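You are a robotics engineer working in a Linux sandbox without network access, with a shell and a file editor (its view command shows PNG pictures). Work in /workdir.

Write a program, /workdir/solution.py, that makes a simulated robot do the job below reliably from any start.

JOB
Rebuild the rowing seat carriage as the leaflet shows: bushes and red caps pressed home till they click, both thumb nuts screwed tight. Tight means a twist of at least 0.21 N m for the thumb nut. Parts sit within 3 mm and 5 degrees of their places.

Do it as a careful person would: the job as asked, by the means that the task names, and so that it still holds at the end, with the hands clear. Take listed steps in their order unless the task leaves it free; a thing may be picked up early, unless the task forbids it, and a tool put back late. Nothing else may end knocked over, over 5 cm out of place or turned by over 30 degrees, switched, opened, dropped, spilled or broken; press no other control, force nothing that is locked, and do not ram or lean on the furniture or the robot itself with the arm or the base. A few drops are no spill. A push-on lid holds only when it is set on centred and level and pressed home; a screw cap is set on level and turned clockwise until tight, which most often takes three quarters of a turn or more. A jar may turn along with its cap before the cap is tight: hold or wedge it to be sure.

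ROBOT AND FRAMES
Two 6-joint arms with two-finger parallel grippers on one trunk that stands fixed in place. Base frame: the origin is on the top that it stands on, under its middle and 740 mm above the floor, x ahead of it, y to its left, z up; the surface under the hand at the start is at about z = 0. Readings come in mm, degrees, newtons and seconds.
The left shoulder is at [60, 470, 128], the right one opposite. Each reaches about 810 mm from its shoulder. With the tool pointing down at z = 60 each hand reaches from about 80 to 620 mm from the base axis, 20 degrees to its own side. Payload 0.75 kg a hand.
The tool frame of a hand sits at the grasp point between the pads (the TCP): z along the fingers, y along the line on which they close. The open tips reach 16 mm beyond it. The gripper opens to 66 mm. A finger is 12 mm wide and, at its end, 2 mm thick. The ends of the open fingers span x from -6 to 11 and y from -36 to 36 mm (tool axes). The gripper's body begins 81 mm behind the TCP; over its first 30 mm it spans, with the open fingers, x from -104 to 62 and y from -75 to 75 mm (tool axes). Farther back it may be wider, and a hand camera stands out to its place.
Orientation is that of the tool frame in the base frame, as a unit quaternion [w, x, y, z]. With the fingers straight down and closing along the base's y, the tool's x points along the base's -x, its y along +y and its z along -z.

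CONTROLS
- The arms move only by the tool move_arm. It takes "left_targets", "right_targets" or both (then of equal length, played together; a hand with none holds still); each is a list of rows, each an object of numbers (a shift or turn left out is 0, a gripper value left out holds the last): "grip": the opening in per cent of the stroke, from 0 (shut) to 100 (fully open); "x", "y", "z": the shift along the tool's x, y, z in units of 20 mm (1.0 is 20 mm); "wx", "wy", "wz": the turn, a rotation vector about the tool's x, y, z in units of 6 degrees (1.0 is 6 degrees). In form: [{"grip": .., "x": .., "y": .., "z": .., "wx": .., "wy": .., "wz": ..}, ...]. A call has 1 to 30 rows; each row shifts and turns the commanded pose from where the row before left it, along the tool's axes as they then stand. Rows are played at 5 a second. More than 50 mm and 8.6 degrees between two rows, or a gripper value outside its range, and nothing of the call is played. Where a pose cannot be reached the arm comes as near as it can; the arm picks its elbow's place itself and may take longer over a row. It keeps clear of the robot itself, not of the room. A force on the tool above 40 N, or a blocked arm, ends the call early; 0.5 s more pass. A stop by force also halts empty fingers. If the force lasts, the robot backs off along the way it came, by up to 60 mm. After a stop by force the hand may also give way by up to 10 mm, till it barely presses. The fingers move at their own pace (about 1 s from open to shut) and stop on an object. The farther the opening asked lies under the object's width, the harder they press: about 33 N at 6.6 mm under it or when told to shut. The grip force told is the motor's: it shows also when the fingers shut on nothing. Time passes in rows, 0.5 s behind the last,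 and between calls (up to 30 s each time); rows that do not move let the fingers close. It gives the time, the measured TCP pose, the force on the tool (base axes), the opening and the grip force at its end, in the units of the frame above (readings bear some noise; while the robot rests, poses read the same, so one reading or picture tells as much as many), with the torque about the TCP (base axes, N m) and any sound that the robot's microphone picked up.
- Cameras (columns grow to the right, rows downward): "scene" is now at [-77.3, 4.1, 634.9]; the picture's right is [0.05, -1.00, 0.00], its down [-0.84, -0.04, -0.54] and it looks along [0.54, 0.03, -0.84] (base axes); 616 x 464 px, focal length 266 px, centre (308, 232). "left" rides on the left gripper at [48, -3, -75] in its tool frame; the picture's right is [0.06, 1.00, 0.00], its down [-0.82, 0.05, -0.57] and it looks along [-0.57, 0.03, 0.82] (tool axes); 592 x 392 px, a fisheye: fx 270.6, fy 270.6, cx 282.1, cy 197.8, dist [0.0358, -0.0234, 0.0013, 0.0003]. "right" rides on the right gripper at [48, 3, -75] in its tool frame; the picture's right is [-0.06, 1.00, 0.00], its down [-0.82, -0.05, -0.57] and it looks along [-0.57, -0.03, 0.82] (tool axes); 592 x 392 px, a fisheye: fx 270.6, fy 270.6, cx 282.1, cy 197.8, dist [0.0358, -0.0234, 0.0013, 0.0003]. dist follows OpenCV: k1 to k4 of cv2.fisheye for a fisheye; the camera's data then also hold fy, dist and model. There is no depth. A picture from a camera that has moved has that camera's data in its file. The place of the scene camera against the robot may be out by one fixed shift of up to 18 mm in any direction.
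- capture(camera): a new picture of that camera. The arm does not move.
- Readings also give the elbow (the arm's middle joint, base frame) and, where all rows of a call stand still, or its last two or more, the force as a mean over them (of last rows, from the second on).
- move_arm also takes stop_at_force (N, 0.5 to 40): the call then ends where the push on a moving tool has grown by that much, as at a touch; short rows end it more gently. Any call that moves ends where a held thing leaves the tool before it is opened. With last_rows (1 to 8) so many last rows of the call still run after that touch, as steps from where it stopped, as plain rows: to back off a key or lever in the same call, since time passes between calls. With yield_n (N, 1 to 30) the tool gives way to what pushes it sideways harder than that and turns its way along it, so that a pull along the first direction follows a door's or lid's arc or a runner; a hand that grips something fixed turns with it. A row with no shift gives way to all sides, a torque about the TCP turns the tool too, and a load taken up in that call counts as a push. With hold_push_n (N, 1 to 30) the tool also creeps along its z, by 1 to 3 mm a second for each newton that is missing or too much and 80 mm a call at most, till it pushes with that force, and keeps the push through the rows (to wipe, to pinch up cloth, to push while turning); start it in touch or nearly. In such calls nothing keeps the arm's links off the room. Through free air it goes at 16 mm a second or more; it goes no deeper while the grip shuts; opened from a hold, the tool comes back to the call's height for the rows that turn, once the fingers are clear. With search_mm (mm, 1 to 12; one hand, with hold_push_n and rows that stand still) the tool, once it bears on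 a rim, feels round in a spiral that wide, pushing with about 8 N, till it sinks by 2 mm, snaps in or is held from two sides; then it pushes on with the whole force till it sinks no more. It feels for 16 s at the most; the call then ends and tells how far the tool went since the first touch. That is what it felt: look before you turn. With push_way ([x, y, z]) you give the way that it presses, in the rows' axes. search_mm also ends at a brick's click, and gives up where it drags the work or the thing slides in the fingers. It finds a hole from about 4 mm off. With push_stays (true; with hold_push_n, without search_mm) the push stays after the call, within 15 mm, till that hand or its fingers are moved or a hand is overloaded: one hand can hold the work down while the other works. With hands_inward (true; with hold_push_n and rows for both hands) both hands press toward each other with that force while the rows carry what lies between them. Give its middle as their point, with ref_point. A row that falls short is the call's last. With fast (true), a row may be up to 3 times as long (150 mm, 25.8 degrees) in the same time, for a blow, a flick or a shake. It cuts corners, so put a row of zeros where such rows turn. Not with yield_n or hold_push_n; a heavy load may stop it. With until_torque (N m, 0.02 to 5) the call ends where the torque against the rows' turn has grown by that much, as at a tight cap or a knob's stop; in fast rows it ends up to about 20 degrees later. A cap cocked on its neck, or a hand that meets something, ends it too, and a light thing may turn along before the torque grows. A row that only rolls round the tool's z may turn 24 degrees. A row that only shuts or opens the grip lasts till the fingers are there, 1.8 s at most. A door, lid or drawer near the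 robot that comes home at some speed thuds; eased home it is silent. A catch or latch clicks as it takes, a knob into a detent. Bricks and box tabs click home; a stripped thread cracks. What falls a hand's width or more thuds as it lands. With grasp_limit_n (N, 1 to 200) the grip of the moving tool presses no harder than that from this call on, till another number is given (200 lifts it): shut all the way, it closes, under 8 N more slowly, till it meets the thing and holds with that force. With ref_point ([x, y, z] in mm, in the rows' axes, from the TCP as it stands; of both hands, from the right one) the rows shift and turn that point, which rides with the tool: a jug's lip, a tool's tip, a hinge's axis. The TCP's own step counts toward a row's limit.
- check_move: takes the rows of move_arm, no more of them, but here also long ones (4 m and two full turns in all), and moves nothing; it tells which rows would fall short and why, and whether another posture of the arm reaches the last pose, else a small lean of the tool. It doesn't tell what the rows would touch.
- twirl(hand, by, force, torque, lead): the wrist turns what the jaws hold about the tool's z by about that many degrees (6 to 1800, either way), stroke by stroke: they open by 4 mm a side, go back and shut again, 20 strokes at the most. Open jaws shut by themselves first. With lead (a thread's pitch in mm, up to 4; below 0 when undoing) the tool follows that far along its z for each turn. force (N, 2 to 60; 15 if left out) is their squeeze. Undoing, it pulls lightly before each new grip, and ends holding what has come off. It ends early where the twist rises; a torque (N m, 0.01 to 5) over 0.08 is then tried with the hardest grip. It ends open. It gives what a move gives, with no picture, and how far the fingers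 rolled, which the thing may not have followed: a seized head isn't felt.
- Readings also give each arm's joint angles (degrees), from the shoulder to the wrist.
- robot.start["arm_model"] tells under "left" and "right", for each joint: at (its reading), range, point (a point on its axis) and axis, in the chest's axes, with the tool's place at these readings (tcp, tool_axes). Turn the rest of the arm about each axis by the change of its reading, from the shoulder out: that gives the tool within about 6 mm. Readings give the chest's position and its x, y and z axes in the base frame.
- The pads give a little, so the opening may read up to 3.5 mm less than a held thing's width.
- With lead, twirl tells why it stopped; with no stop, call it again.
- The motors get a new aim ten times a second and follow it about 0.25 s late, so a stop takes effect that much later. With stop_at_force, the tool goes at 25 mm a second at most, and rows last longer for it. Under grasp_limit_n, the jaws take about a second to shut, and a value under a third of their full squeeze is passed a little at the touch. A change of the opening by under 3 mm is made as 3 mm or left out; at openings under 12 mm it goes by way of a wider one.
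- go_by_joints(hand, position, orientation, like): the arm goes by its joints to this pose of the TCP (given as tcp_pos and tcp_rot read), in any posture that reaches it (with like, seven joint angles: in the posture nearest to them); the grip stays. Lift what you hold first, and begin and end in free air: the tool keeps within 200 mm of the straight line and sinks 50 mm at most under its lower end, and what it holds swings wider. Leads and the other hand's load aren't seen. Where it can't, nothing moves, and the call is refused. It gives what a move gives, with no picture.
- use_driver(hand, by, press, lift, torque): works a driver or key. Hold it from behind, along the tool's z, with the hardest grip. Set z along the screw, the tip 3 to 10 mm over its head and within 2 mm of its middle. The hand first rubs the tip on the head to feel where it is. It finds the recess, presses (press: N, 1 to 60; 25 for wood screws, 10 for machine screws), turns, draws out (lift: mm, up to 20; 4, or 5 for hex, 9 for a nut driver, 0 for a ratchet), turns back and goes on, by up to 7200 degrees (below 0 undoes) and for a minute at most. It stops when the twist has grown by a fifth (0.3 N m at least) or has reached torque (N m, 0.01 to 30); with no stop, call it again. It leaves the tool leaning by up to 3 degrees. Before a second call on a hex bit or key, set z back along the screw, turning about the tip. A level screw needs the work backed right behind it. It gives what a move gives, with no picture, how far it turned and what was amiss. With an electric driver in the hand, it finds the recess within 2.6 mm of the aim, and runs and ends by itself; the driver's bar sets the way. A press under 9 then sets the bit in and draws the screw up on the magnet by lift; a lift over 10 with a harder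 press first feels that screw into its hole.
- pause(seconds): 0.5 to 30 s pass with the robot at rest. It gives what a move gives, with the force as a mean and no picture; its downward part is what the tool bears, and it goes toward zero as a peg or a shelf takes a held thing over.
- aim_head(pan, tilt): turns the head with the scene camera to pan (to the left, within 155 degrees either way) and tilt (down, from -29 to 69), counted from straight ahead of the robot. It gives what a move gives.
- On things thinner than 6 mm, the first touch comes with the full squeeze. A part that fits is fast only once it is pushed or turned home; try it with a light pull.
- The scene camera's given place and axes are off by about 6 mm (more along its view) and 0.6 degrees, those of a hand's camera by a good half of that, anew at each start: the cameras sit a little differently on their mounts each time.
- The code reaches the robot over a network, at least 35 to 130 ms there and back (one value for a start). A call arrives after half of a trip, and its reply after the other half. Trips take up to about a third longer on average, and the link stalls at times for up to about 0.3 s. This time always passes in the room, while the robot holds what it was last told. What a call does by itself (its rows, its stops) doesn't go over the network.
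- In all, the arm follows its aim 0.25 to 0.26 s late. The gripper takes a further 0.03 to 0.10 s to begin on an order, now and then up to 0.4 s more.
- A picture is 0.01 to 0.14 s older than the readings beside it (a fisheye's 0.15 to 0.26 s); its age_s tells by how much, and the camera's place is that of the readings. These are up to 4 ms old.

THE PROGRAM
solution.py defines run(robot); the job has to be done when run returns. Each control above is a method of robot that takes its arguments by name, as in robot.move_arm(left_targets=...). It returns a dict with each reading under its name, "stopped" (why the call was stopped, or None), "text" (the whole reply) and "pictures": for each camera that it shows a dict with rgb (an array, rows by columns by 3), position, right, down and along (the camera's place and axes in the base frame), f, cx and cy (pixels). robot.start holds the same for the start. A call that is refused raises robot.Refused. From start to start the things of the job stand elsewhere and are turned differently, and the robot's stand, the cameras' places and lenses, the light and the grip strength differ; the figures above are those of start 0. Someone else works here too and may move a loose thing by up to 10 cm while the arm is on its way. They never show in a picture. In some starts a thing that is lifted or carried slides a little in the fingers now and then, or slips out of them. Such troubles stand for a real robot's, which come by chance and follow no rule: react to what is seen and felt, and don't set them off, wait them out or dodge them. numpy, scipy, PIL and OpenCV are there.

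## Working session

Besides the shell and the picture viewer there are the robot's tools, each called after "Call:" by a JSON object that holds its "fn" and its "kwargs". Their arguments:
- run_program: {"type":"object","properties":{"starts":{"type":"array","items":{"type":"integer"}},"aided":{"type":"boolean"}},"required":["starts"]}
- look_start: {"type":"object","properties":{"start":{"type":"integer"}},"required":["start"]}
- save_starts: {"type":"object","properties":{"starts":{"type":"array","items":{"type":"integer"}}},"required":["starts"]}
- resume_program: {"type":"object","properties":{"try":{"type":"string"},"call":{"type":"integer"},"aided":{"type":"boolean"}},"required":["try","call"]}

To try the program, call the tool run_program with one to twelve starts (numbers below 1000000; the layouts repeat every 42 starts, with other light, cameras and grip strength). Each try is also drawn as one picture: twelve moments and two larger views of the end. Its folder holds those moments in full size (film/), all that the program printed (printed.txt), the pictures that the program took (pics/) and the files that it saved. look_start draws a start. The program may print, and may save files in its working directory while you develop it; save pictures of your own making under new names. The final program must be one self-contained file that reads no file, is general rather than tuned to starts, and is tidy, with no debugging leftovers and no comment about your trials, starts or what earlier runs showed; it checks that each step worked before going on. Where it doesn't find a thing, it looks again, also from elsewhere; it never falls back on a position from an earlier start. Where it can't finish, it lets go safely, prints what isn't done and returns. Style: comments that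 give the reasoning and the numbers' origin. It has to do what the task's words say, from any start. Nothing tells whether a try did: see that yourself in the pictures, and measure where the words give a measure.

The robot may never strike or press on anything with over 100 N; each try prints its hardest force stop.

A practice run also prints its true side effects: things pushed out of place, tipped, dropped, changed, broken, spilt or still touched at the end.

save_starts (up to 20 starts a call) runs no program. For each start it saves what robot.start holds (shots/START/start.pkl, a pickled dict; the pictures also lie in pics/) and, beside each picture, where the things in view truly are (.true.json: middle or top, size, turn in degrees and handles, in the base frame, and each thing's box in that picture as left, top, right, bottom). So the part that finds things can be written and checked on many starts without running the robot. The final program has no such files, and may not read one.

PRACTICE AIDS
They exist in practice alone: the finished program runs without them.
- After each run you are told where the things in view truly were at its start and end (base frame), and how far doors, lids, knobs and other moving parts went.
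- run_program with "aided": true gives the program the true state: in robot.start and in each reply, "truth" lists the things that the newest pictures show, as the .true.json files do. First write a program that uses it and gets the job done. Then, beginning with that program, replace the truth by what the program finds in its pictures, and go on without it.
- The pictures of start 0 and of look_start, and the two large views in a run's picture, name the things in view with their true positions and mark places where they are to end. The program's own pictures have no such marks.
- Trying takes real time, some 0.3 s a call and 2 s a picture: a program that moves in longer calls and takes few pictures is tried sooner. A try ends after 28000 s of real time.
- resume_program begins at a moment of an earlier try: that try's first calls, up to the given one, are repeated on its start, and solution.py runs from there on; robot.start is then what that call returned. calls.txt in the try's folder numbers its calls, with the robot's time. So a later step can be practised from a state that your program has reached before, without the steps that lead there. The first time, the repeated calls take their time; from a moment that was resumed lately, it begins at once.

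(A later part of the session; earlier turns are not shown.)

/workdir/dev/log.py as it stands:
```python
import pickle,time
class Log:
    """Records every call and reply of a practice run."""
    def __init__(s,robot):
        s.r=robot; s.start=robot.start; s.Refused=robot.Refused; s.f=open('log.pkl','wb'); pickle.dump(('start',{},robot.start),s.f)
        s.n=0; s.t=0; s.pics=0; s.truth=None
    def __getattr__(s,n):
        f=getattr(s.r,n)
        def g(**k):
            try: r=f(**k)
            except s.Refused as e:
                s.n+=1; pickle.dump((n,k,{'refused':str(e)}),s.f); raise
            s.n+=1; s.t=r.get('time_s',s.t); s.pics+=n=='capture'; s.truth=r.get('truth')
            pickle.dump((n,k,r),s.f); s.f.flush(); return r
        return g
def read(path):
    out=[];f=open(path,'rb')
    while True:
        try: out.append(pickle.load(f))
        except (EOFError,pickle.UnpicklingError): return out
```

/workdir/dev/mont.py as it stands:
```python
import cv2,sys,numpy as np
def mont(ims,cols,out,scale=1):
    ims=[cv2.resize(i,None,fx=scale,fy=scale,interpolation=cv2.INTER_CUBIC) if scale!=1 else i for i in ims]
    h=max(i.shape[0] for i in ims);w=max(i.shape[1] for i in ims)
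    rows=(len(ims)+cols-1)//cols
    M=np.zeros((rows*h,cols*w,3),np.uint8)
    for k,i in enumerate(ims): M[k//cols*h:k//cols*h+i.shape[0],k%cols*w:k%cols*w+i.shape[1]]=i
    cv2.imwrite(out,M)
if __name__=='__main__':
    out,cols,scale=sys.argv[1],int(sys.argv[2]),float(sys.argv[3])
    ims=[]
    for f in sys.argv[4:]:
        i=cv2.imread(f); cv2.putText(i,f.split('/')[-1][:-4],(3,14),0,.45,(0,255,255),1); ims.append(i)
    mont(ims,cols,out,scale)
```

```bash
cd /workdir && cat src/60_hand.py
```

```text
# ------------------------------------------------------------------ handling

class Hand(Arm):
    """An arm that keeps clear of the room while it looks, takes and puts down."""

    MARGIN = 18.0       # kept from everything on the way; fast moves stray by about 10 mm
    TOUCH = 8.0         # the force that tells a touch from the joints' friction
    TILTS = -40, 48     # with the fingertips on the table, a greater tilt brings a camera down on it

    def __init__(self, robot, hand, room):
        super().__init__(robot, hand, room.belief)
        self.room = room
        self.origin = None      # the tool pose at which the held part was taken,
        self.as_taken = None    # and the part's pose in the tool's axes just then
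        # High over its own side of the table, out of the way of the scene camera and the other arm.
        self.home = self.chain.angles(pose(self.chain.shoulder * [1, 1, 0] + [170, 0, 330], leaning(0)))

    @property
    def carried(self):
        """The held part, in the base's axes."""
        return Part(self.load.kind, self.tool() @ self.load.place)

    def shape(self, opening):
        points = gripper_points(round(opening))
        return points if self.load is None else np.vstack([points, carry(self.load.place, self.load.kind.hull)])

    def gap(self, angles, points, floor=0.0):
        """How near these tool points, or the forearm's underside, come to anything."""
        elbow, wrist, _ = self.chain.links(angles)
        points = np.vstack([carry(self.tool(angles), points), np.linspace(wrist, elbow, 10) - 35 * Z])
        return min(self.room.clearance(points).min(), points[:, 2].min() - floor)

    def nearest(self, tool, like=0.0):
        """The joint readings for a true pose, or for the nearest one within reach, without a full turn from 'like'."""
        read = tool @ invert(self.tool(self.chain.angles(tool))) @ self.chain.pose(self.chain.angles(tool))
        angles = self.solve(shifted(tool, self.chain.drawn_in(read)))
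        return np.clip(like + wrap(angles - like), self.chain.low, self.chain.high)

    def route(self, goal, points):
        """Stations on the way to these joint readings: up, across as low as is safe, and down."""
        far = max(length(self.tool(goal)[:3, 3] - self.tool()[:3, 3]) / 22, abs(goal - self.angles).max() / 9)
        times = np.linspace(0, 1, int(far) + 3)
        direct = self.angles + times[:, None] * (goal - self.angles)
        # On a long way the empty hand passes over the tallest part, since any of them may have been moved.
        floor = SEAT_ROLLER.height if self.load is None and len(times) > 6 else 0

        def station(index, lift, pull):
            tool, t = self.tool(direct[index]), times[index]
            inward = unit((self.chain.shoulder - tool[:3, 3]) * [1, 1, 0])
            return self.nearest(shifted(tool, lift * Z + pull * min(4 * t, 4 - 4 * t, 1) * inward), direct[index])

        for pull in (0, 70, 140, 210):
            lifts = [next((lift for lift in range(0, 300, 15)
                           if self.gap(station(index, lift, pull), points, floor) >= self.MARGIN), None)
                     for index in range(1, len(times) - 1)]
            if None not in lifts:
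                break
        else:
            raise Trouble("no free way for the arm")
        # Each height is reached a station early and left a station late, and the way never dips in between.
        lifts = np.array([0, 0, *lifts, 0, 0])
        lifts = np.maximum.reduce([lifts[:-2], lifts[1:-1], lifts[2:]])
        lifts = np.minimum(np.maximum.accumulate(lifts), np.maximum.accumulate(lifts[::-1])[::-1])
        way = [(0, lifts[0] / 2), *enumerate(lifts), (-1, lifts[-1] / 2)]
        return [station(index, lift, pull) for index, lift in way] + [goal]

    def travel(self, goal, opening=None):
        """Go to these joint readings through free air."""
        opening = opening if self.load is None else None
        if abs(goal - self.angles).max() < 1 and abs((opening or self.width) - self.width) < 3:
            return
        points = self.shape(max(opening or 0, self.width))
        if not self.sure and self.gap(self.angles, points) > 8:
            self.jump(self.angles)
        if not self.swing(self.route(goal, points), opening=opening):
            raise Trouble(self.reading["stopped"])

    def rest(self):
        self.travel(self.home)

    def settle(self, goal, tolerance=0.6):
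        """Go straight to a near pose, then set right by the wrist what the large joints have missed."""
        if not self.sure:
            self.jump(self.angles)
        aim, leans = goal, (1.0, 0.0)
        for _ in range(6):
            if not self.slide(aim, 8, leans):
                raise Trouble(self.reading["stopped"])
            miss = carry(goal, self.focus) - carry(self.tool(), self.focus)
            say("   settle", miss, step_to(goal, self.tool())[3:])  #DEV
            high_enough = abs(miss[2]) < 3.5
            if high_enough and length(miss[:2]) < tolerance:
                return
            aim, leans = shifted(goal, -miss[2] * high_enough * Z), (self.LEAN, self.LEAN)
            tolerance += 0.2
        if length(miss) > 8:
            raise Trouble("the arm does not get where it should")

    def lowered(self, angles, depth):
        """These joint readings, after the shoulder alone has brought the tool down by so much."""
        return angles + np.eye(6)[1] * np.degrees(depth / (500 * self.chain.levers(angles)[0]))

    def raised(self, tool, height):
        """The pose from which the shoulder alone brings the tool down to this one."""
        return self.tool(self.lowered(self.solve(tool), -height))

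    def reach(self, goal, enough, force=TOUCH):
        """Go straight toward a pose until something is touched. Gives the way left to go along the tool.

        The joints' friction can feign a touch or hold the arm short, so it goes on for as long
        as it gets any farther and more than 'enough' is left.
        """
        left = np.inf
        for _ in range(6):
            self.slide(goal, pace=5, stop_at_force=force)
            miss = carry(goal, self.focus) - carry(self.tool(), self.focus)
            left, before = miss @ goal[:3, 2], left
            say("   reach", miss, step_to(goal, self.tool())[3:], self.reading[self.hand + "_force"], (self.reading["stopped"] or "")[:5], *[l for l in self.reading["text"].splitlines() if "heard" in l])  #DEV
            self.check_load()
            if self.clicked or left < enough or left > before - 1:
                break
        return left

    def sink(self, seconds, **options):
        """Let the held part go straight down, by some 15 mm a second, for as far as it gives way to a light push."""
        here, below = self.chain.pose(self.angles), self.chain.pose(self.solve(shifted(self.tool(), -40 * Z)))
        way = unit(carry(invert(here), below[:3, 3]))
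        self.play([{}] * round(5 * seconds), hold_push_n=8, push_way=way.tolist(), **options)
        say("   search" if options else "   sink", self.reading["stopped"], self.reading[self.hand + "_force"], *[l for l in self.reading["text"].splitlines() if "first touch" in l or "heard" in l], invert(self.belief.frame())[:3] @ self.carried.place[:, 3], self.carried.axis * 57.3)  #DEV
        self.check_load()

    def feel_for_pin(self):
        self.sink(0.6, search_mm=4)

    def withdraw(self, distance, way=None):
        """Back off along the fingers or, with a load, straight up."""
        tool = self.tool()
        if way is None:
            way = -tool[:3, 2] if self.load is None else Z
        if not self.slide(self.tool(self.nearest(shifted(tool, distance * way), self.angles))):
            raise Trouble(self.reading["stopped"])

    def get_clear(self):
        """Back off until there is room all round. Where the robot bars the usual way, go by the roomiest one."""
        for _ in range(4):
            points = self.shape(self.width)
            if self.gap(self.angles, points) < self.MARGIN:
                try:
                    self.withdraw(30)
                except Trouble:
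                    self.withdraw(30, max(unit(spokes(8) + Z), key=lambda way: self.room.clearance(
                        carry(shifted(self.tool(), 15 * way), points)).min()))

    def awkwardness(self, tool, points, skip=None, back=(0, 15, 40)):
        """A cost for working at this pose, from the joints' limits and the room left round the gripper."""
        line = [shifted(tool, -distance * tool[:3, 2]) for distance in back]
        angles = [self.solve(line[0], 1), self.solve(line[-1], 1)]
        slack = min(map(self.chain.slack, angles))
        barred = any(length(step_to(tool, other) * [0.4, 0.4, 0.2, 1, 1, 1]) < 28 for other in self.barred)
        if slack < 1 or barred or abs(angles[0][5] - angles[1][5]) > 90:
            return np.inf
        gap = self.room.clearance(np.array([carry(place, points) for place in line]), skip).min()
        roll = abs(angles[0][5]) / 300 + abs(angles[0][5] - self.angles[5]) / 500
        return 2 * ramp(slack, 14, 0) ** 2 + roll + (max(12 - gap, 0) / 5) ** 2 + 8 * ramp(gap, 5.5, 1)

    # -------------------------------------------------------------- looking

    def look(self):
        """A picture in which the held part, too, is marked as hiding the room."""
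        view = self.picture()
        if self.load is not None:
            self.see_load(view)
            view.cover(view.pixels(carry(invert(self.mount()) @ self.load.place, self.load.kind.hull)))
        return view

    def look_from(self, tool, opening=STROKE):
        """Take a picture from this tool pose or, to be safe, from farther back along the fingers or higher up."""
        points, best = self.shape(opening), (np.inf, None)
        for shift in [*np.outer(range(0, 250, 15), -tool[:3, 2]), *np.outer(range(15, 400, 15), Z)]:
            if length(shift) < best[0]:
                angles = self.nearest(shifted(tool, shift))
                gap = self.gap(angles, points)
                # Beside something tall no height gives the full margin, and a third of it has to do.
                cost = length(shift) + 8 * max(self.MARGIN - gap, 0)
                best = (cost, angles) if gap > self.MARGIN / 3 and cost < best[0] else best
        if best[1] is not None:
            self.travel(best[1], opening)
        return self.look()

    def look_down(self, point, height, aside=0.0):
        """A picture of a point's surroundings from above. The camera sees best a little ahead of the fingers."""
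        axes = leaning(heading(point - self.chain.shoulder) + aside)
        return self.look_from(pose(point + axes @ [0.2 * height, 0, -height], axes))

    def fit_load(self, view):
        """The held part's pose in the fingers, and the share of its edges that fit.

        It can slide along the fingers and turn about their closing line.
        """
        load, pivot = self.load, pose([PAD_X, 0, TIP - 5])
        # The plate's weight also twists it in the pads, and a knob turns until two of its ribs lie on each.
        spread = np.array([1.5, 0.3, 1.5, 3 if load.kind is PLATE else 0.5, 1.3, 6 if load.kind.flutes else 0.4])
        held = invert(pivot) @ self.as_taken
        squared = Part(load.kind, nudge(pivot, step_to(load.place @ invert(held), pivot) * (spread > 1)) @ held)
        place, share = fit_part(view, self.mount(), squared, spread, pivot[:3, 3])
        # A larger slide is believed only if it fits clearly better and leaves the part between the fingertips.
        for scale, reaches in (([2, 1, 2, 1.5, 4, 1], (7, 5, 3, 2)), ([3.5, 1, 3.5, 3, 12, 1], (20, 12, 5, 3, 2))):
            if share < 0.78:
                wider = fit_part(view, self.mount(), squared, spread * scale, pivot[:3, 3], reaches)
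                if wider[1] > share + 0.12 and load.kind.distance(carry(invert(wider[0]), [PAD_X, 0, TIP - 2])) < 2:
                    place, share = wider
        return place, share

    def see_load(self, view):
        """Learn how the part sits in the fingers and, if it may have fallen before, which way up it is."""
        self.check_load()
        load = self.load
        place, share = self.fit_load(view)
        if load.kind in self.room.upset and share > 0.45 and wrong_end(view, self.mount(), load.kind, place):
            say("   wrong end in the fingers", share)  #DEV
            load.place = self.as_taken = Part(load.kind, self.as_taken).turned(180 * Y)
            place, share = self.fit_load(view)
        say("   load", load.kind.name, share, place[:3, 3], place[:3, 2] * 57.3, self.width)  #DEV
        if share > 0.45:
            load.place, load.close = place, True
        elif load.kind is PLATE and not load.close:
            raise Trouble("the side plate is not seen in the fingers")

    def see_frame(self, view):
        """Refine the belief from the outline of the frame. True if it was seen."""
        belief, lid = self.belief, self.room.lid
        view = view.without(self.room.silhouettes(view, self.room.on_frame()))
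        strength = any_change if lid else to_wood

        def edges_of(place):
            return covered_edges(place, lid.place) if lid else DECK_EDGES

        def place_of(state):
            return invert(self.camera(state)) @ belief.frame(state)

        start = search_edges(view, edges_of(place_of(belief.mean)), place_of, belief.mean, belief.cov, greyness(view))
        fit = max((fit_edges(view, edges_of, place_of, belief.mean, belief.cov, (4, 2.5, 1.5), strength, state)
                   for state in (start, belief.mean)), key=lambda fit: fit.share)
        before = invert(belief.frame()) @ self.tool()  #DEV
        keep("frame", view, eye=view.pose, result=invert(place_of(fit.state)), share=fit.share)  #DEV
        if fit.share > 0.52:
            belief.mean, belief.cov = fit.state, fit.cov
        say("   frame", self.hand, fit.share, fit.count, step_to(invert(belief.frame()) @ self.tool(), before))  #DEV
        return fit.share > 0.52

    def get_bearings(self):
        """Look at the frame from several postures, which shows the errors of the joints."""
        seen = 0
        for yaw, tilt in ((0, 0), (-45, 10), (45, 25)):
            middle = carry(self.belief.frame(), DECK * Z)
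            for more in range(0, 45, 5):
                axes = leaning(heading(middle - self.chain.shoulder) + yaw, tilt + more)
                tool = pose(middle - (150 + more) * axes[:, 2], axes)
                if self.chain.slack(self.solve(tool)) > 3:
                    break
            self.belief.loosen("frame", [0.2, 0.2, 0.1])
            seen += self.see_frame(self.look_from(tool))
        if seen < 2:
            raise Trouble(f"the {self.hand} hand's camera does not find the frame")

    # -------------------------------------------------------------- taking and putting down

    @staticmethod
    def grasp(part, yaw, tilt):
        """The tool pose that takes a round part across its axis, or the side plate by the middle of its flange."""
        kind = part.kind
        if kind is PLATE:
            axes = leaning(yaw, tilt)
            flange = [kind.half[0] - kind.thickness / 2, 0, kind.thickness + 7.5]
            return part.place @ pose(flange - axes @ [PAD_X, 0, TIP - 5], axes)
        hold = kind.holds[0 if part.lies or part.axis[2] > 0 else -1]
        depth = min((kind.height - hold) / 2, 5)
        # A part that lies is taken by its middle, unless one end is the wider.
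        off_middle = (hold + depth - kind.height / 2) * (part.axis * (kind.side < 90) if part.lies else Z)
        if kind.flutes and not part.lies:
            yaw -= (yaw - heading(part.place[:3, 0]) + 22.5) % 45 - 22.5
        axes = leaning(yaw, tilt)
        # A nut is taken on the wrist's axis, about which it will be turned.
        tool = pose(part.middle + off_middle - axes @ [0 if kind.flutes else PAD_X, 0, TIP - depth], axes)
        lowest = carry(tool, finger_corners(0, 1)[:4])[:, 2].min()
        return shifted(tool, max(part.middle[2] - kind.rise(part.axis) + 1.5 - lowest, 0) * Z)

    @staticmethod
    def above(part, tool, gap):
        """The tool drawn back along the fingers until their tips are this far above the part's top."""
        top = carry(part.place, part.kind.hull)[:, 2].max()
        return shifted(tool, (top + gap - carry(tool, TIP * Z)[2]) / tool[2, 2] * tool[:3, 2])

    @staticmethod
    def skew(kind, axis):
        """The tool's tilt at which a part stands upright that has this axis in the tool's axes."""
        tilt = heading([-axis[2], -axis[0]])
        return wrap(2 * tilt) / 2 if kind.reversible else tilt

    def grasp_cost(self, part, yaw, tilt):
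        """A part taken askew has to be stood up and taken again; one taken upside down, to be laid down before that."""
        if part.kind is PLATE:
            return abs(tilt) / 8
        skew = self.skew(part.kind, part.axis @ leaning(yaw, tilt))
        # A part that falls up to 7 degrees short of upright rights itself when it is let go.
        beyond = max(self.TILTS[0] - skew, skew - self.TILTS[1]) - 7
        if beyond < 0:
            return 3 * (abs(skew) > 6) + abs(skew) / 20 + (part.lies and tilt > 24)
        return 16 + tilt / 50 if beyond < 90 else np.inf

    def best_grasp(self, part, limit=np.inf, failed=()):
        """Cost, yaw and tilt of the least awkward grasp, if it costs less than the limit.

        A grasp costs more for each of the failed tool poses that it is turned like, or only tilted like.
        """
        if part.kind is PLATE:
            yaws = [90, -90]
        elif part.lies:
            yaws = heading(part.axis) + np.array([0, 180])
        else:
            yaws = heading(part.middle - self.chain.shoulder) + np.arange(-165, 166, 15)
        points, best = gripper_points(round(part.kind.opening)), (limit, None, None)
        for cost, *grasp in sorted((self.grasp_cost(part, yaw, tilt), yaw, tilt)
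                                   for yaw in yaws for tilt in (0, 12, -12, 24, -24, 36, *self.TILTS)):
            if cost >= best[0]:
                break
            tool = self.grasp(part, *grasp)
            cost += self.awkwardness(tool, points, part)
            for other in failed:
                cost += 6 * (length(step_to(tool, other)[3:]) < 20) + 2 * (length(tool[:3, 2] - other[:3, 2]) < 0.15)
            if cost < best[0]:
                best = cost, *grasp
        return best

    def grip(self, opening):
        self.play([{"grip": float(np.clip(100 * opening / STROKE, 0, 100))}])

    def holds(self, kind):
        """Whether the fingers are as far apart as this kind of part keeps them; the pads give by up to 3.5 mm."""
        return self.width > max(kind.widths[0] - 5, 1.5) and "left the tool" not in (self.reading["stopped"] or "")

    def check_load(self):
        if self.load is not None and not self.holds(self.load.kind):
            raise Trouble(f"the {self.load.kind.name} has slipped from the fingers")

    def take(self, part, tool):
        """Close the fingers on a part from a pose close above it."""
        self.settle(self.above(part, tool, 7), 1.5)
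        self.clicked = False
        short = self.reach(tool, 3)
        if short < -3:
            self.settle(tool, 1.5)
        # Fingers that have come down on something beside the part may still be low enough to take it.
        above_tips = carry(part.place, part.kind.hull)[:, 2].max() - carry(self.tool(), TIP * Z)[2]
        if short > (9 if above_tips > 7 and part.kind is not PLATE else 4):
            raise Trouble(f"the fingers met something above the {part.kind.name}")
        self.grip(0)
        say("   grip", self.width, self.reading[self.hand + "_grip_force"], self.reading[self.hand + "_force"])  #DEV
        if not self.holds(part.kind) or self.width > part.kind.widths[1] + 2:
            self.grip(part.kind.opening)
            raise Trouble(f"the fingers missed the {part.kind.name}")
        # Closing centres the part between the pads and squares it to them.
        miss = step_to(invert(self.tool()) @ tool, pose()) * [1, 0, 1, 0, 1, 0]
        self.origin, self.as_taken = tool, nudge(pose(), miss) @ invert(tool) @ part.place
        self.load = Part(part.kind, self.as_taken)

    def let_go(self):
        """Open the fingers and draw them back over the part's top."""
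        part, self.load = self.carried, None
        self.grip(self.width + 11)
        self.withdraw(length(self.above(part, self.tool(), 22)[:3, 3] - self.tool()[:3, 3]))

    def setting_down(self, foot, yaw):
        """The tool pose, with this heading, in which the held part stands on a point or, if it cannot, lies there."""
        load = self.load
        tilt = self.skew(load.kind, load.axis)
        if not self.TILTS[0] - 15 < tilt < self.TILTS[1] + 15:
            tilt -= 90 * np.sign(tilt)
        axes = leaning(yaw, np.clip(tilt, *self.TILTS))
        return pose(foot + load.kind.rise(axes @ load.axis) * Z - axes @ load.middle, axes)

    def as_left(self, tool):
        """The held part as it will rest when it is let go at this tool pose."""
        part = Part(self.load.kind, tool @ self.load.place)
        part.ends_known = part.lies     # the ends of one that stands are easily told again
        axes = turn(Z * heading(part.axis)) @ turn(Y * part.kind.side * part.lies)
        middle = part.middle * [1, 1, 0] + part.kind.rise(axes[:, 2]) * Z
        part.place = pose(middle - axes[:, 2] * part.kind.height / 2, axes)
        return part

    def put_down(self, foot, yaw):
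        self.travel(self.solve(self.setting_down(foot + 25 * Z, yaw)))
        self.look()
        if self.reach(self.setting_down(foot - 8 * Z, yaw), 10, force=5) > 16:
            raise Trouble(f"something is in the way of the {self.load.kind.name}")
        self.room.loose.append(self.as_left(self.tool()))
        self.let_go()

    def put_back(self):
        self.travel(self.nearest(shifted(self.origin, 50 * Z)))
        self.reach(shifted(self.origin, -5 * Z), 7, force=5)
        self.let_go()
```

```bash
cd /workdir && ls runs | tail -30 && grep -n "roller" runs/036_start151/printed.txt | head -90 | cut -c1-220
```

```text
034_start52
034_start70
034_start89
034_start91
034_start92
034_start99
035_start126
035_start129
035_start137
035_start138
035_start140
035_start146
035_start147
035_start148
035_start151
035_start159
035_start164
035_start167
036_start151
036_start175
036_start176
036_start181
036_start183
036_start185
036_start187
036_start191
036_start192
036_start194
036_start195
036_start196
```

```bash
cd /workdir && awk '/STEP 2 /,/STEP 4 /' runs/036_start151/printed.txt | grep -v "settle\|reach\|load " | cut -c1-260 | head -120; ls runs/036_start151 runs/036_start151/* | head -30; cat dev/pics.py
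```

```text
runs/036_start151/calls.txt
runs/036_start151/film.png
runs/036_start151/kept.pkl
runs/036_start151/log.pkl
runs/036_start151/notes.txt
runs/036_start151/printed.txt
runs/036_start151/solution.py
runs/036_start151/states.pkl

runs/036_start151:
calls.txt
film
film.png
kept.pkl
log.pkl
notes.txt
pics
printed.txt
solution.py
states.pkl

runs/036_start151/film:
00_0s.png
01_56s.png
02_89s.png
03_160s.png
04_244s.png
05_310s.png
06_451s.png
07_593s.png
import sys,cv2,glob,numpy as np
from mont import mont
from log import read
ims=[]
for spec in sys.argv[3:]:
    run,ns=spec.split(':'); L=read(f'/workdir/runs/{run}/log.pkl')
    for n in ns.split(','):
        (c,p),=L[int(n)][2]['pictures'].items(); i=p['rgb'][:,:,::-1].copy()
        if c!='scene': i=i[::-1,::-1].copy()
        cv2.putText(i,run+' '+n,(3,14),0,.5,(0,255,255),1); ims.append(i)
mont(ims,int(sys.argv[1]),'/workdir/tmp/a.png',float(sys.argv[2]))
```

```bash
cd /workdir && head -c 1500 runs/036_start151/printed.txt; echo; wc runs/036_start151/printed.txt runs/036_start151/notes.txt; grep -n "STEP\|TROUBLE" runs/036_start151/notes.txt | head -40
```

```text
    0     0     0 runs/036_start151/printed.txt
  562 11302 60974 runs/036_start151/notes.txt
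  562 11302 60974 total
10:[18 p7 t39] STEP 0 spacer ring
27:[36 p12 t70] STEP 1 spacer ring
64:[82 p22 t154] STEP 2 seat roller
94:[120 p31 t222] STEP 3 seat roller
110:[136 p35 t255] TROUBLE the fingers missed the seat roller 
148:[177 p50 t370] TROUBLE the fingers missed the seat roller 
201:[246 p76 t526] STEP 4 bronze bush
238:[295 p86 t608] STEP 5 bronze bush
273:[339 p96 t670] STEP 6 guide roller
302:[375 p105 t728] STEP 7 guide roller
329:[409 p114 t784] STEP 8 spacer sleeve
359:[447 p123 t844] STEP 9 spacer sleeve
389:[486 p132 t904] STEP 10 side plate
417:[515 p140 t945] STEP 11 thumb nut
473:[590 p146 t1063] STEP 12 thumb nut
522:[656 p151 t1170] STEP 13 push cap
542:[678 p155 t1204] STEP 14 push cap
```

```bash
cd /workdir && sed -n '1,9p;94,200p' runs/036_start151/notes.txt | grep -v "settle\|reach\|load " | cut -c1-330
```

```text
[4 p1 t5] scene frame 0.93 [269.7 -90.3  -0.    1.3  -0.2  -7.8  -0.    0.7   0. ]
[4 p1 t5] loose side plate [ 440. -400.] 0 1.00; spacer sleeve [248. 210.] 0 1.00; push cap [ 197. -284.] 0 1.00; spacer sleeve [ 94. 122.] 0 0.99; push cap [142. -86.] 0 0.99; spacer ring [360. 249.] 0 0.99; thumb nut [ 172. -374.] 0 0.98; thumb nut [ 106. -329.] 0 0.98; bronze bush [409. 281.] 0 0.97; bronze bush [438.   0.] 0
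[6 p2 t11]    frame left 1.00 88 [ -1.5 -16.1   1.8  -0.9  -3.6   0.9]
[8 p3 t14]    frame left 1.00 91 [ 0.8  0.6  0.1  0.2  0.1 -0.1]
[10 p4 t18]    frame left 1.00 120 [-0.1 -0.7  0.9 -0.2 -0.  -0.2]
[13 p5 t27]    frame right 1.00 102 [ 1.2  4.1  2.3  1.  -1.1  1.2]
[15 p6 t30]    frame right 1.00 119 [ 0.5 -0.2  0.   0.2  0.1  0.1]
[17 p7 t35]    frame right 0.99 94 [ 0.4 -0.4 -0.6 -0.2 -0.   0.1]
[18 p7 t39] loose side plate [ 444. -392.] 0 1.00; push cap [ 198. -277.] 0 1.00; spacer sleeve [250. 218.] 0 1.00; spacer sleeve [ 96. 130.] 0 0.99; push cap [144. -78.] 0 0.99; spacer ring [362. 258.] 0 0.99; thumb nut [ 174. -366.] 0 0.99; thumb nut [ 107. -321.] 0 0.98; bronze bush [411. 290.] 0 0.97; bronze bush [438.   6.]
[120 p31 t222] STEP 3 seat roller
[123 p32 t228] loose side plate [ 448. -392.] 0 1.00; push cap [ 200. -276.] 0 1.00; spacer sleeve [251. 219.] 0 1.00; spacer sleeve [ 98. 130.] 0 0.99; push cap [146. -78.] 0 0.99; thumb nut [ 176. -366.] 0 0.99; thumb nut [ 110. -320.] 0 0.98; bronze bush [413. 291.] 0 0.97; bronze bush [441.   8.] 0 0.93; guide roller [349.  
[124 p33 t228] loose side plate [ 448. -392.] 0 1.00; push cap [ 200. -276.] 0 1.00; spacer sleeve [251. 219.] 0 1.00; spacer sleeve [ 98. 130.] 0 0.99; push cap [146. -78.] 0 0.99; thumb nut [ 176. -366.] 0 0.99; thumb nut [ 110. -320.] 0 0.98; bronze bush [413. 291.] 0 0.97; bronze bush [441.   8.] 0 0.93; guide roller [349.  
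[124 p33 t228] candidate seat roller 70.35 right [ 227.2 -140.    52.6] [0. 1. 0.] 0.43 90.00 -24
[126 p34 t236]    sees seat roller [ 240.8 -144.8   52.6] 90 0.40; seat roller [240.  -72.8  52.6] 90 0.38; seat roller [ 403.  -141.5   24.6] 90 0.37; seat roller [230.5 -10.5  52.6] 90 0.43; seat roller [ 429.5 -158.5   24.9] 0 0.34; seat roller [496.8 -82.2  24.6] 90 0.34; seat roller [601.5 544.   24.6] 90 0.31; seat roller 
[126 p34 t236] candidate seat roller 71.42 right [ 240.8 -144.8   52.6] [-1.  0.  0.] 0.40 180.00 -40
[128 p35 t240]    other 0.64 0.52 [ 1.  -0.   0.2]
[128 p35 t240]    other 0.64 0.64 [-1.  -0.  -0.2]
[128 p35 t240]    near 0.64 [-5.1 -4.4  4.5  0.4 -9.3  0.5]
[135 p35 t253]    grip 0.00 17.20 [-0.2, 0.5, 0.0]
[136 p35 t255] TROUBLE the fingers missed the seat roller 
[141 p36 t265] loose side plate [ 448. -392.] 0 1.00; push cap [ 200. -276.] 0 1.00; spacer sleeve [251. 219.] 0 1.00; spacer sleeve [ 98. 130.] 0 0.99; push cap [146. -78.] 0 0.99; thumb nut [ 176. -366.] 0 0.99; thumb nut [ 110. -320.] 0 0.98; bronze bush [413. 291.] 0 0.97; bronze bush [441.   8.] 0 0.93; guide roller [349.  
[141 p36 t265] candidate seat roller 77.02 right [228.  -12.   52.6] [-0. -1.  0.] 0.47 90.00 48
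[143 p37 t272]    sees seat roller [-17.5   9.5  24.6] 90 0.64; seat roller [13.  57.5 24.6] 90 0.47; seat roller [242.5 -46.5  52.6] 90 0.36; seat roller [273.5 -84.8  52.6] 90 0.26; seat roller [ 227.2 -139.2   52.6] 90 0.42; seat roller [ 430.2 -158.5   24.9] 0 0.34; seat roller [496.8 -82.2  24.6] 90 0.34; seat roller [601.5
[143 p37 t272] candidate seat roller 79.15 right [242.5 -46.5  52.6] [ 1.  -0.3  0. ] 0.36 165.00 -24
[145 p38 t277]    other 0.39 0.58 [-1.  -0.   0.1]
[145 p38 t277]    other 0.58 0.47 [-1.   0.   0.1]
[145 p38 t277]    near 0.58 [  48.    19.4    0.1   -7.5    0.2 -162.9]
[145 p38 t277] candidate seat roller 79.53 left [13.  57.5 24.6] [0.7 0.7 0. ] 0.47 225.00 48
[148 p39 t290]    sees seat roller [-3.  17.8 24.6] 90 0.54; seat roller [241.7 -21.4  54.9] 85 0.36; seat roller [273.5 -84.8  52.6] 90 0.26; seat roller [ 227.2 -139.2   52.6] 90 0.42; seat roller [ 430.2 -158.5   24.9] 0 0.34; seat roller [496.8 -82.2  24.6] 90 0.34; seat roller [601.5 544.   24.6] 90 0.31; seat roller [ 500.
[148 p39 t290] candidate seat roller 84.50 left [-3.  17.8 24.6] [-0.5  0.9  0. ] 0.54 120.00 -40
[150 p40 t296]    other 0.31 0.19 [ 0.5 -0.8  0.1]
[150 p40 t296]    other 0.31 0.31 [-0.5  0.8 -0.2]
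[150 p40 t296]    near 0.31 [ -7.3   8.    4.  -10.3  -6.3   4. ]
[153 p41 t307] loose side plate [ 448. -392.] 0 1.00; push cap [ 200. -276.] 0 1.00; spacer sleeve [251. 219.] 0 1.00; spacer sleeve [ 98. 130.] 0 0.99; push cap [146. -78.] 0 0.99; thumb nut [ 176. -366.] 0 0.99; thumb nut [ 110. -320.] 0 0.98; bronze bush [413. 291.] 0 0.97; bronze bush [441.   9.] 0 0.93; guide roller [349.  
[154 p42 t307] loose side plate [ 448. -392.] 0 1.00; push cap [ 200. -276.] 0 1.00; spacer sleeve [251. 219.] 0 1.00; spacer sleeve [ 98. 130.] 0 0.99; push cap [146. -78.] 0 0.99; thumb nut [ 176. -366.] 0 0.99; thumb nut [ 110. -320.] 0 0.98; bronze bush [413. 291.] 0 0.97; bronze bush [441.   9.] 0 0.92; guide roller [349.  
[156 p43 t317]    sees seat roller [ 307.2 -148.8   52.6] 90 0.38; seat roller [307.2 -61.   52.6] 90 0.31; seat roller [261.  -43.2  52.6] 90 0.27; seat roller [498.5 -46.2  24.6] 90 0.22; seat roller [ 252.8 -107.2   52.6] 90 0.20; seat roller [ 429.5 -157.8   24.9] 0 0.35; seat roller [601.5 544.   24.6] 90 0.31; seat roller 
[156 p43 t317] candidate seat roller 72.86 right [ 307.2 -148.8   52.6] [1. 0. 0.] 0.38 180.00 -24
[158 p44 t320]    other 0.45 0.46 [-1.  -0.  -0.2]
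[158 p44 t320]    other 0.45 0.50 [-0.  -1.   0.2]
[158 p44 t320]    near 0.45 [ -4.6  -1.2  -7.3  -0.1 -13.5  -0. ]
[160 p45 t329]    sees seat roller [236.8 -20.8  52.6] 90 0.40; seat roller [ 237.5 -138.2   52.6] 90 0.36; seat roller [288.8 -73.8  52.6] 90 0.25; seat roller [ 307.2 -148.8   52.6] 90 0.38; seat roller [498.5 -46.2  24.6] 90 0.22; seat roller [ 429.5 -157.8   24.9] 0 0.35; seat roller [601.5 544.   24.6] 90 0.31; seat roller 
[160 p45 t329] candidate seat roller 77.86 right [ 429.5 -157.8   24.9] [0. 0. 1.] 0.35 -19.78 36
[162 p46 t332]    sees bronze bush [441.    6.2   8. ] 0 0.79; seat roller [ 366.5 -367.2   24.6] 90 0.65; seat roller [ 479.2 -252.8   24.6] 90 0.39; seat roller [ 428.8 -156.8   24.9] 0 0.38; seat roller [496.  -91.2  24.6] 90 0.31; seat roller [236.8 -20.8  52.6] 90 0.40; seat roller [ 237.5 -138.2   52.6] 90 0.36; seat rolle
[164 p47 t336]    sees seat roller [ 294.2 -149.5   52.6] 90 0.35; seat roller [240.8 -52.8  52.6] 90 0.33; seat roller [ 242.5 -148.8   52.6] 90 0.33; seat roller [ 273.8 -101.    52.6] 90 0.30; seat roller [ 366.5 -367.2   24.6] 90 0.65; seat roller [ 479.2 -252.8   24.6] 90 0.39; seat roller [ 428.8 -156.8   24.9] 0 0.38; sea
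[164 p47 t336] candidate seat roller 70.67 right [ 428.8 -156.8   24.9] [0. 0. 1.] 0.38 -19.64 36
[166 p48 t341]    sees bronze bush [442.5   7.2   8. ] 0 0.89; seat roller [ 366.5 -368.    24.6] 90 0.59; seat roller [484.8 -73.5  24.6] 90 0.49; seat roller [ 479.2 -252.    24.6] 90 0.40; seat roller [ 428.8 -156.8   24.9] 0 0.37; spacer sleeve [ 412.  -279.2   20. ] 0 0.36; seat roller [495.2 -17.8  24.6] 90 0.19; seat roll
[166 p48 t341] candidate seat roller 88.96 right [484.8 -73.5  24.6] [ 0.5 -0.9  0. ] 0.49 -60.00 -40
[168 p49 t346]    other 0.23 0.21 [-0.5  0.9 -0. ]
[168 p49 t346]    other 0.23 0.74 [-1.  -0.  -0.1]
[168 p49 t346]    near 0.74 [  59.9  -24.     1.5    3.4   -2.  -117.9]
[171 p50 t357]    other 0.42 0.50 [1.  0.  0.3]
[171 p50 t357]    near 0.42 [ -0.4   1.3   3.1  -0.2 -12.8  -1.4]
[176 p50 t369]    grip 0.00 25.90 [-1.8, -0.1, 1.4]
[177 p50 t370] TROUBLE the fingers missed the seat roller 
[183 p51 t382] loose side plate [ 448. -392.] 0 1.00; push cap [ 200. -276.] 0 1.00; spacer sleeve [251. 219.] 0 1.00; spacer sleeve [ 98. 130.] 0 0.99; push cap [146. -78.] 0 0.99; thumb nut [ 176. -366.] 0 0.99; thumb nut [ 110. -320.] 0 0.98; bronze bush [413. 291.] 0 0.97; bronze bush [441.   8.] 0 0.95; guide roller [349.  
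[183 p51 t382] candidate seat roller 60.93 right [ 429.8 -157.8   24.9] [0. 0. 1.] 0.51 -4.80 24
[185 p52 t388]    sees seat roller [ 403.2 -360.8   24.6] 90 0.54; seat roller [ 429.5 -157.5   24.9] 0 0.52; seat roller [493.5  68.8  24.6] 90 0.47; seat roller [ 510.5 -251.    24.6] 90 0.41; seat roller [ 520.  -129.8   24.6] 90 0.31; seat roller [228.  -12.   52.6] 90 0.47; seat roller [ 227.2 -139.2   52.6] 90 0.42; seat r
[187 p53 t393] loose side plate [ 448. -392.] 0 1.00; push cap [ 200. -276.] 0 1.00; spacer sleeve [251. 219.] 0 1.00; spacer sleeve [ 98. 130.] 0 0.99; push cap [146. -78.] 0 0.99; thumb nut [ 176. -366.] 0 0.99; thumb nut [ 110. -320.] 0 0.98; bronze bush [413. 291.] 0 0.97; bronze bush [441.   8.] 0 0.95; guide roller [349.  
[187 p53 t393] candidate seat roller 60.87 right [ 430.2 -158.2   24.9] [0. 0. 1.] 0.51 -4.89 24
[189 p54 t399]    sees seat roller [ 411.2 -356.8   24.6] 90 0.55; seat roller [ 429.5 -156.8   24.9] 0 0.53; seat roller [493.8  69.   24.6] 90 0.47; seat roller [ 509.8 -251.    24.6] 90 0.45; seat roller [ 520.  -129.8   24.6] 90 0.32; seat roller [228.  -12.   52.6] 90 0.47; seat roller [ 227.2 -139.2   52.6] 90 0.42; seat r
[191 p55 t404] loose side plate [ 448. -392.] 0 1.00; push cap [ 200. -276.] 0 1.00; spacer sleeve [251. 219.] 0 1.00; spacer sleeve [ 98. 130.] 0 1.00; push cap [146. -78.] 0 0.99; thumb nut [ 176. -366.] 0 0.99; thumb nut [ 110. -320.] 0 0.98; bronze bush [413. 291.] 0 0.97; bronze bush [441.   8.] 0 0.94; guide roller [349.  
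[191 p55 t404] candidate seat roller 60.74 right [ 430.2 -158.2   24.9] [0. 0. 1.] 0.51 -4.89 24
[193 p56 t410]    sees seat roller [ 402.5 -360.    24.6] 90 0.58; seat roller [ 429.5 -156.8   24.9] 0 0.52; seat roller [493.   66.5  24.6] 90 0.49; seat roller [ 509.5 -251.    24.6] 90 0.48; seat roller [ 520.8 -160.    24.6] 90 0.21; seat roller [228.  -12.   52.6] 90 0.47; seat roller [ 227.2 -139.2   52.6] 90 0.42; seat r
[195 p57 t416]    sees seat roller [ 308.  -148.8   52.6] 90 0.38; seat roller [306.5 -68.   52.6] 90 0.30; seat roller [260.8 -44.   52.6] 90 0.27; seat roller [ 402.5 -360.    24.6] 90 0.58; seat roller [ 429.5 -156.8   24.9] 0 0.52; seat roller [493.   66.5  24.6] 90 0.49; seat roller [ 509.5 -251.    24.6] 90 0.48; seat roll
[195 p57 t416] candidate seat roller 43.68 right [ 429.5 -156.8   24.9] [0. 0. 1.] 0.52 -4.69 36
[197 p58 t422]    sees seat roller [ 410.2 -360.    24.6] 90 0.63; seat roller [492.   64.   24.6] 90 0.56; seat roller [ 428.8 -156.8   24.9] 0 0.46; seat roller [ 509.5 -251.    24.6] 90 0.23; seat roller [ 308.  -148.8   52.6] 90 0.38; seat roller [306.5 -68.   52.6] 90 0.30; seat roller [260.8 -44.   52.6] 90 0.27; seat roll
[199 p59 t425]    sees seat roller [235.3 -20.   52.6] 90 0.48; seat roller [ 235.2 -137.5   52.6] 90 0.37; seat roller [288.  -51.   52.6] 90 0.22; seat roller [ 410.2 -360.    24.6] 90 0.63; seat roller [492.   64.   24.6] 90 0.56; seat roller [ 428.8 -156.8   24.9] 0 0.46; seat roller [ 509.5 -251.    24.6] 90 0.23; seat roll
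[199 p59 t425] candidate seat roller 53.07 right [ 428.8 -156.8   24.9] [0. 0. 1.] 0.46 -19.64 36
[201 p60 t428]    sees bronze bush [441.8   6.5   8. ] 0 0.88; seat roller [ 366.5 -368.8   24.6] 90 0.57; seat roller [ 428.8 -156.8   24.9] 0 0.47; spacer sleeve [ 412.8 -280.    20. ] 0 0.36; seat roller [ 520.  -241.5   24.6] 90 0.26; seat roller [ 520.  -125.8   24.6] 90 0.25; seat roller [514.5 -51.   24.6] 90 0.21; seat r
[203 p61 t433]    sees seat roller [240.  -53.8  52.6] 90 0.33; seat roller [ 242.5 -148.8   52.6] 90 0.33; seat roller [ 274.5 -101.8   52.6] 90 0.31; seat roller [ 366.5 -368.8   24.6] 90 0.57; seat roller [ 428.8 -156.8   24.9] 0 0.47; seat roller [ 520.  -241.5   24.6] 90 0.26; seat roller [ 520.  -125.8   24.6] 90 0.25; sea
[203 p61 t433] candidate seat roller 52.31 right [ 428.8 -156.8   24.9] [0. 0. 1.] 0.47 -19.64 36
[205 p62 t437]    sees bronze bush [441.8   6.5   8. ] 0 0.83; seat roller [ 367.2 -367.2   24.6] 90 0.63; seat roller [ 428.8 -156.8   24.9] 0 0.50; seat roller [504.8 -64.8  24.6] 90 0.42; seat roller [ 520.  -117.8   24.6] 90 0.34; seat roller [ 521.  -241.8   24.6] 90 0.26; seat roller [240.  -53.8  52.6] 90 0.33; seat rolle
[207 p63 t442]    sees seat roller [ 6.5 -6.2 24.6] 90 0.50; seat roller [236.8 -21.8  52.6] 90 0.40; seat roller [329.5  62.5  24.6] 90 0.37; seat roller [ 288.8 -113.5   52.6] 90 0.28; seat roller [ 367.2 -367.2   24.6] 90 0.63; seat roller [ 428.8 -156.8   24.9] 0 0.50; seat roller [504.8 -64.8  24.6] 90 0.42; seat roller [ 5
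[207 p63 t442] candidate seat roller 46.21 right [ 428.8 -156.8   24.9] [0. 0. 1.] 0.50 -19.64 36
[209 p64 t446]    sees bronze bush [442.5   6.2   8. ] 0 0.88; seat roller [ 365.5 -369.5   24.6] 90 0.62; seat roller [ 428.  -157.8   24.9] 0 0.49; seat roller [ 519.2 -117.8   24.6] 90 0.33; seat roller [ 520.  -242.5   24.6] 90 0.27; seat roller [514.5 -50.2  24.6] 90 0.21; seat roller [ 6.5 -6.2 24.6] 90 0.50; seat roller [
[209 p64 t446] candidate seat roller 85.59 left [329.5  62.5  24.6] [-0.3 -1.   0. ] 0.37 75.00 -40
[212 p65 t455]    sees guide roller [349.5  91.2  11. ] 0 0.86; seat roller [503.2   2.5  24.6] 90 0.40; seat roller [277.8  25.5  52.6] 90 0.28; seat roller [ 365.5 -369.5   24.6] 90 0.62; seat roller [ 428.  -157.8   24.9] 0 0.49; seat roller [ 519.2 -117.8   24.6] 90 0.33; seat roller [ 520.  -242.5   24.6] 90 0.27; seat roll
[212 p65 t455] candidate seat roller 47.99 right [ 428.  -157.8   24.9] [0. 0. 1.] 0.49 -19.67 36
[215 p66 t464]    sees bronze bush [441.8   6.2   8. ] 0 0.87; seat roller [ 365.  -365.8   24.6] 90 0.61; seat roller [ 428.  -157.5   24.9] 180 0.49; seat roller [504.  -65.5  24.6] 90 0.42; spacer sleeve [ 405.8 -277.8   20. ] 0 0.36; seat roller [ 520.  -240.8   24.6] 90 0.27; seat roller [ 520.  -125.    24.6] 90 0.27; seat
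[217 p67 t468]    sees seat roller [ 304.  -154.5   52.6] 90 0.50; seat roller [ 428.8 -156.8   24.9] 180 0.48; seat roller [ 249.  -154.2   52.6] 90 0.35; seat roller [257.5 -56.8  52.6] 90 0.22; seat roller [ 365.  -365.8   24.6] 90 0.61; seat roller [504.  -65.5  24.6] 90 0.42; seat roller [ 520.  -240.8   24.6] 90 0.27; seat
[217 p67 t468] candidate seat roller 61.45 right [ 428.8 -156.8   24.9] [ 0.  0. -1.] 0.48 10.36 48
[219 p68 t471]    sees seat roller [ 514.5 -352.    24.6] 90 0.56; seat roller [ 429.5 -156.8   24.9] 180 0.46; seat roller [ 304.  -154.5   52.6] 90 0.50; seat roller [ 249.  -154.2   52.6] 90 0.35; seat roller [257.5 -56.8  52.6] 90 0.22; seat roller [ 365.  -365.8   24.6] 90 0.61; seat roller [504.  -65.5  24.6] 90 0.42; seat
[221 p69 t475]    sees seat roller [ 429.5 -158.5   24.9] 180 0.91; seat roller [306.2 -45.5  52.6] 90 0.35; seat roller [520.8 -96.8  24.6] 90 0.29; seat roller [253.5 -28.   52.6] 90 0.23; seat roller [ 514.5 -352.    24.6] 90 0.56; seat roller [ 304.  -154.5   52.6] 90 0.50; seat roller [ 249.  -154.2   52.6] 90 0.35; seat ro
[221 p69 t475] candidate seat roller 15.68 right [ 429.5 -158.5   24.9] [ 0.  0. -1.] 0.91 -109.85 -40
[223 p70 t481]    sees seat roller [ 429.5 -154.5   24.9] 180 0.79; seat roller [ 427.  -346.5   24.6] 90 0.50; seat roller [308.  -61.5  52.6] 90 0.30; seat roller [ 523.2 -118.2   24.6] 90 0.27; seat roller [ 526.5 -204.8   24.6] 90 0.24; seat roller [ 304.8 -112.    52.6] 90 0.24; seat roller [253.5 -28.   52.6] 90 0.23; seat
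[223 p70 t481] candidate seat roller 7.52 right [ 429.5 -154.5   24.9] [ 0.  0. -1.] 0.79 -109.49 -40
[225 p71 t483]    other 0.30 0.86 [ 0. -0.  1.]
[225 p71 t483]    near 0.86 [  -0.2   -0.5  -50.  -179.9   -0.     0. ]
[227 p72 t487]    near 0.82 [-1.  -2.2 -0.7 -0.2 -0.   0. ]
[231 p72 t494]    grip 46.00 32.70 [2.6, -0.2, 7.0]
[235 p74 t502]    frame right 1.00 52 [-0.1  0.2 -0.2  0.   0.  -0. ]
[242 p75 t521]    search stopped in row 3 (right hand): it sank and bears again, or is held from two sides; the commanded pose is now the measured one [-0.6, 0.9, 3.0] the right tool went since the first touch: [-0.4, 2.7, -55.2] [ 11.7 -69.1  35.3] [-0.4  2.7 57.2]
[246 p76 t526]    check 0.79 [-0.2  0.8 -0.2  0.1  0.  -0. ]
[246 p76 t526]    check 0.62 [-0.5  0.1  1.6  0.1 -0.1  0. ]
```

```bash
cd /workdir/dev && python3 pics.py 3 1 036_start151:4,162,185,219,221,223 2>&1 | tail -3; ls ../runs | grep -E "start(25|67|109|151|193)$"
```

```text
023_start25
024_start25
029_start67
035_start151
036_start151
```

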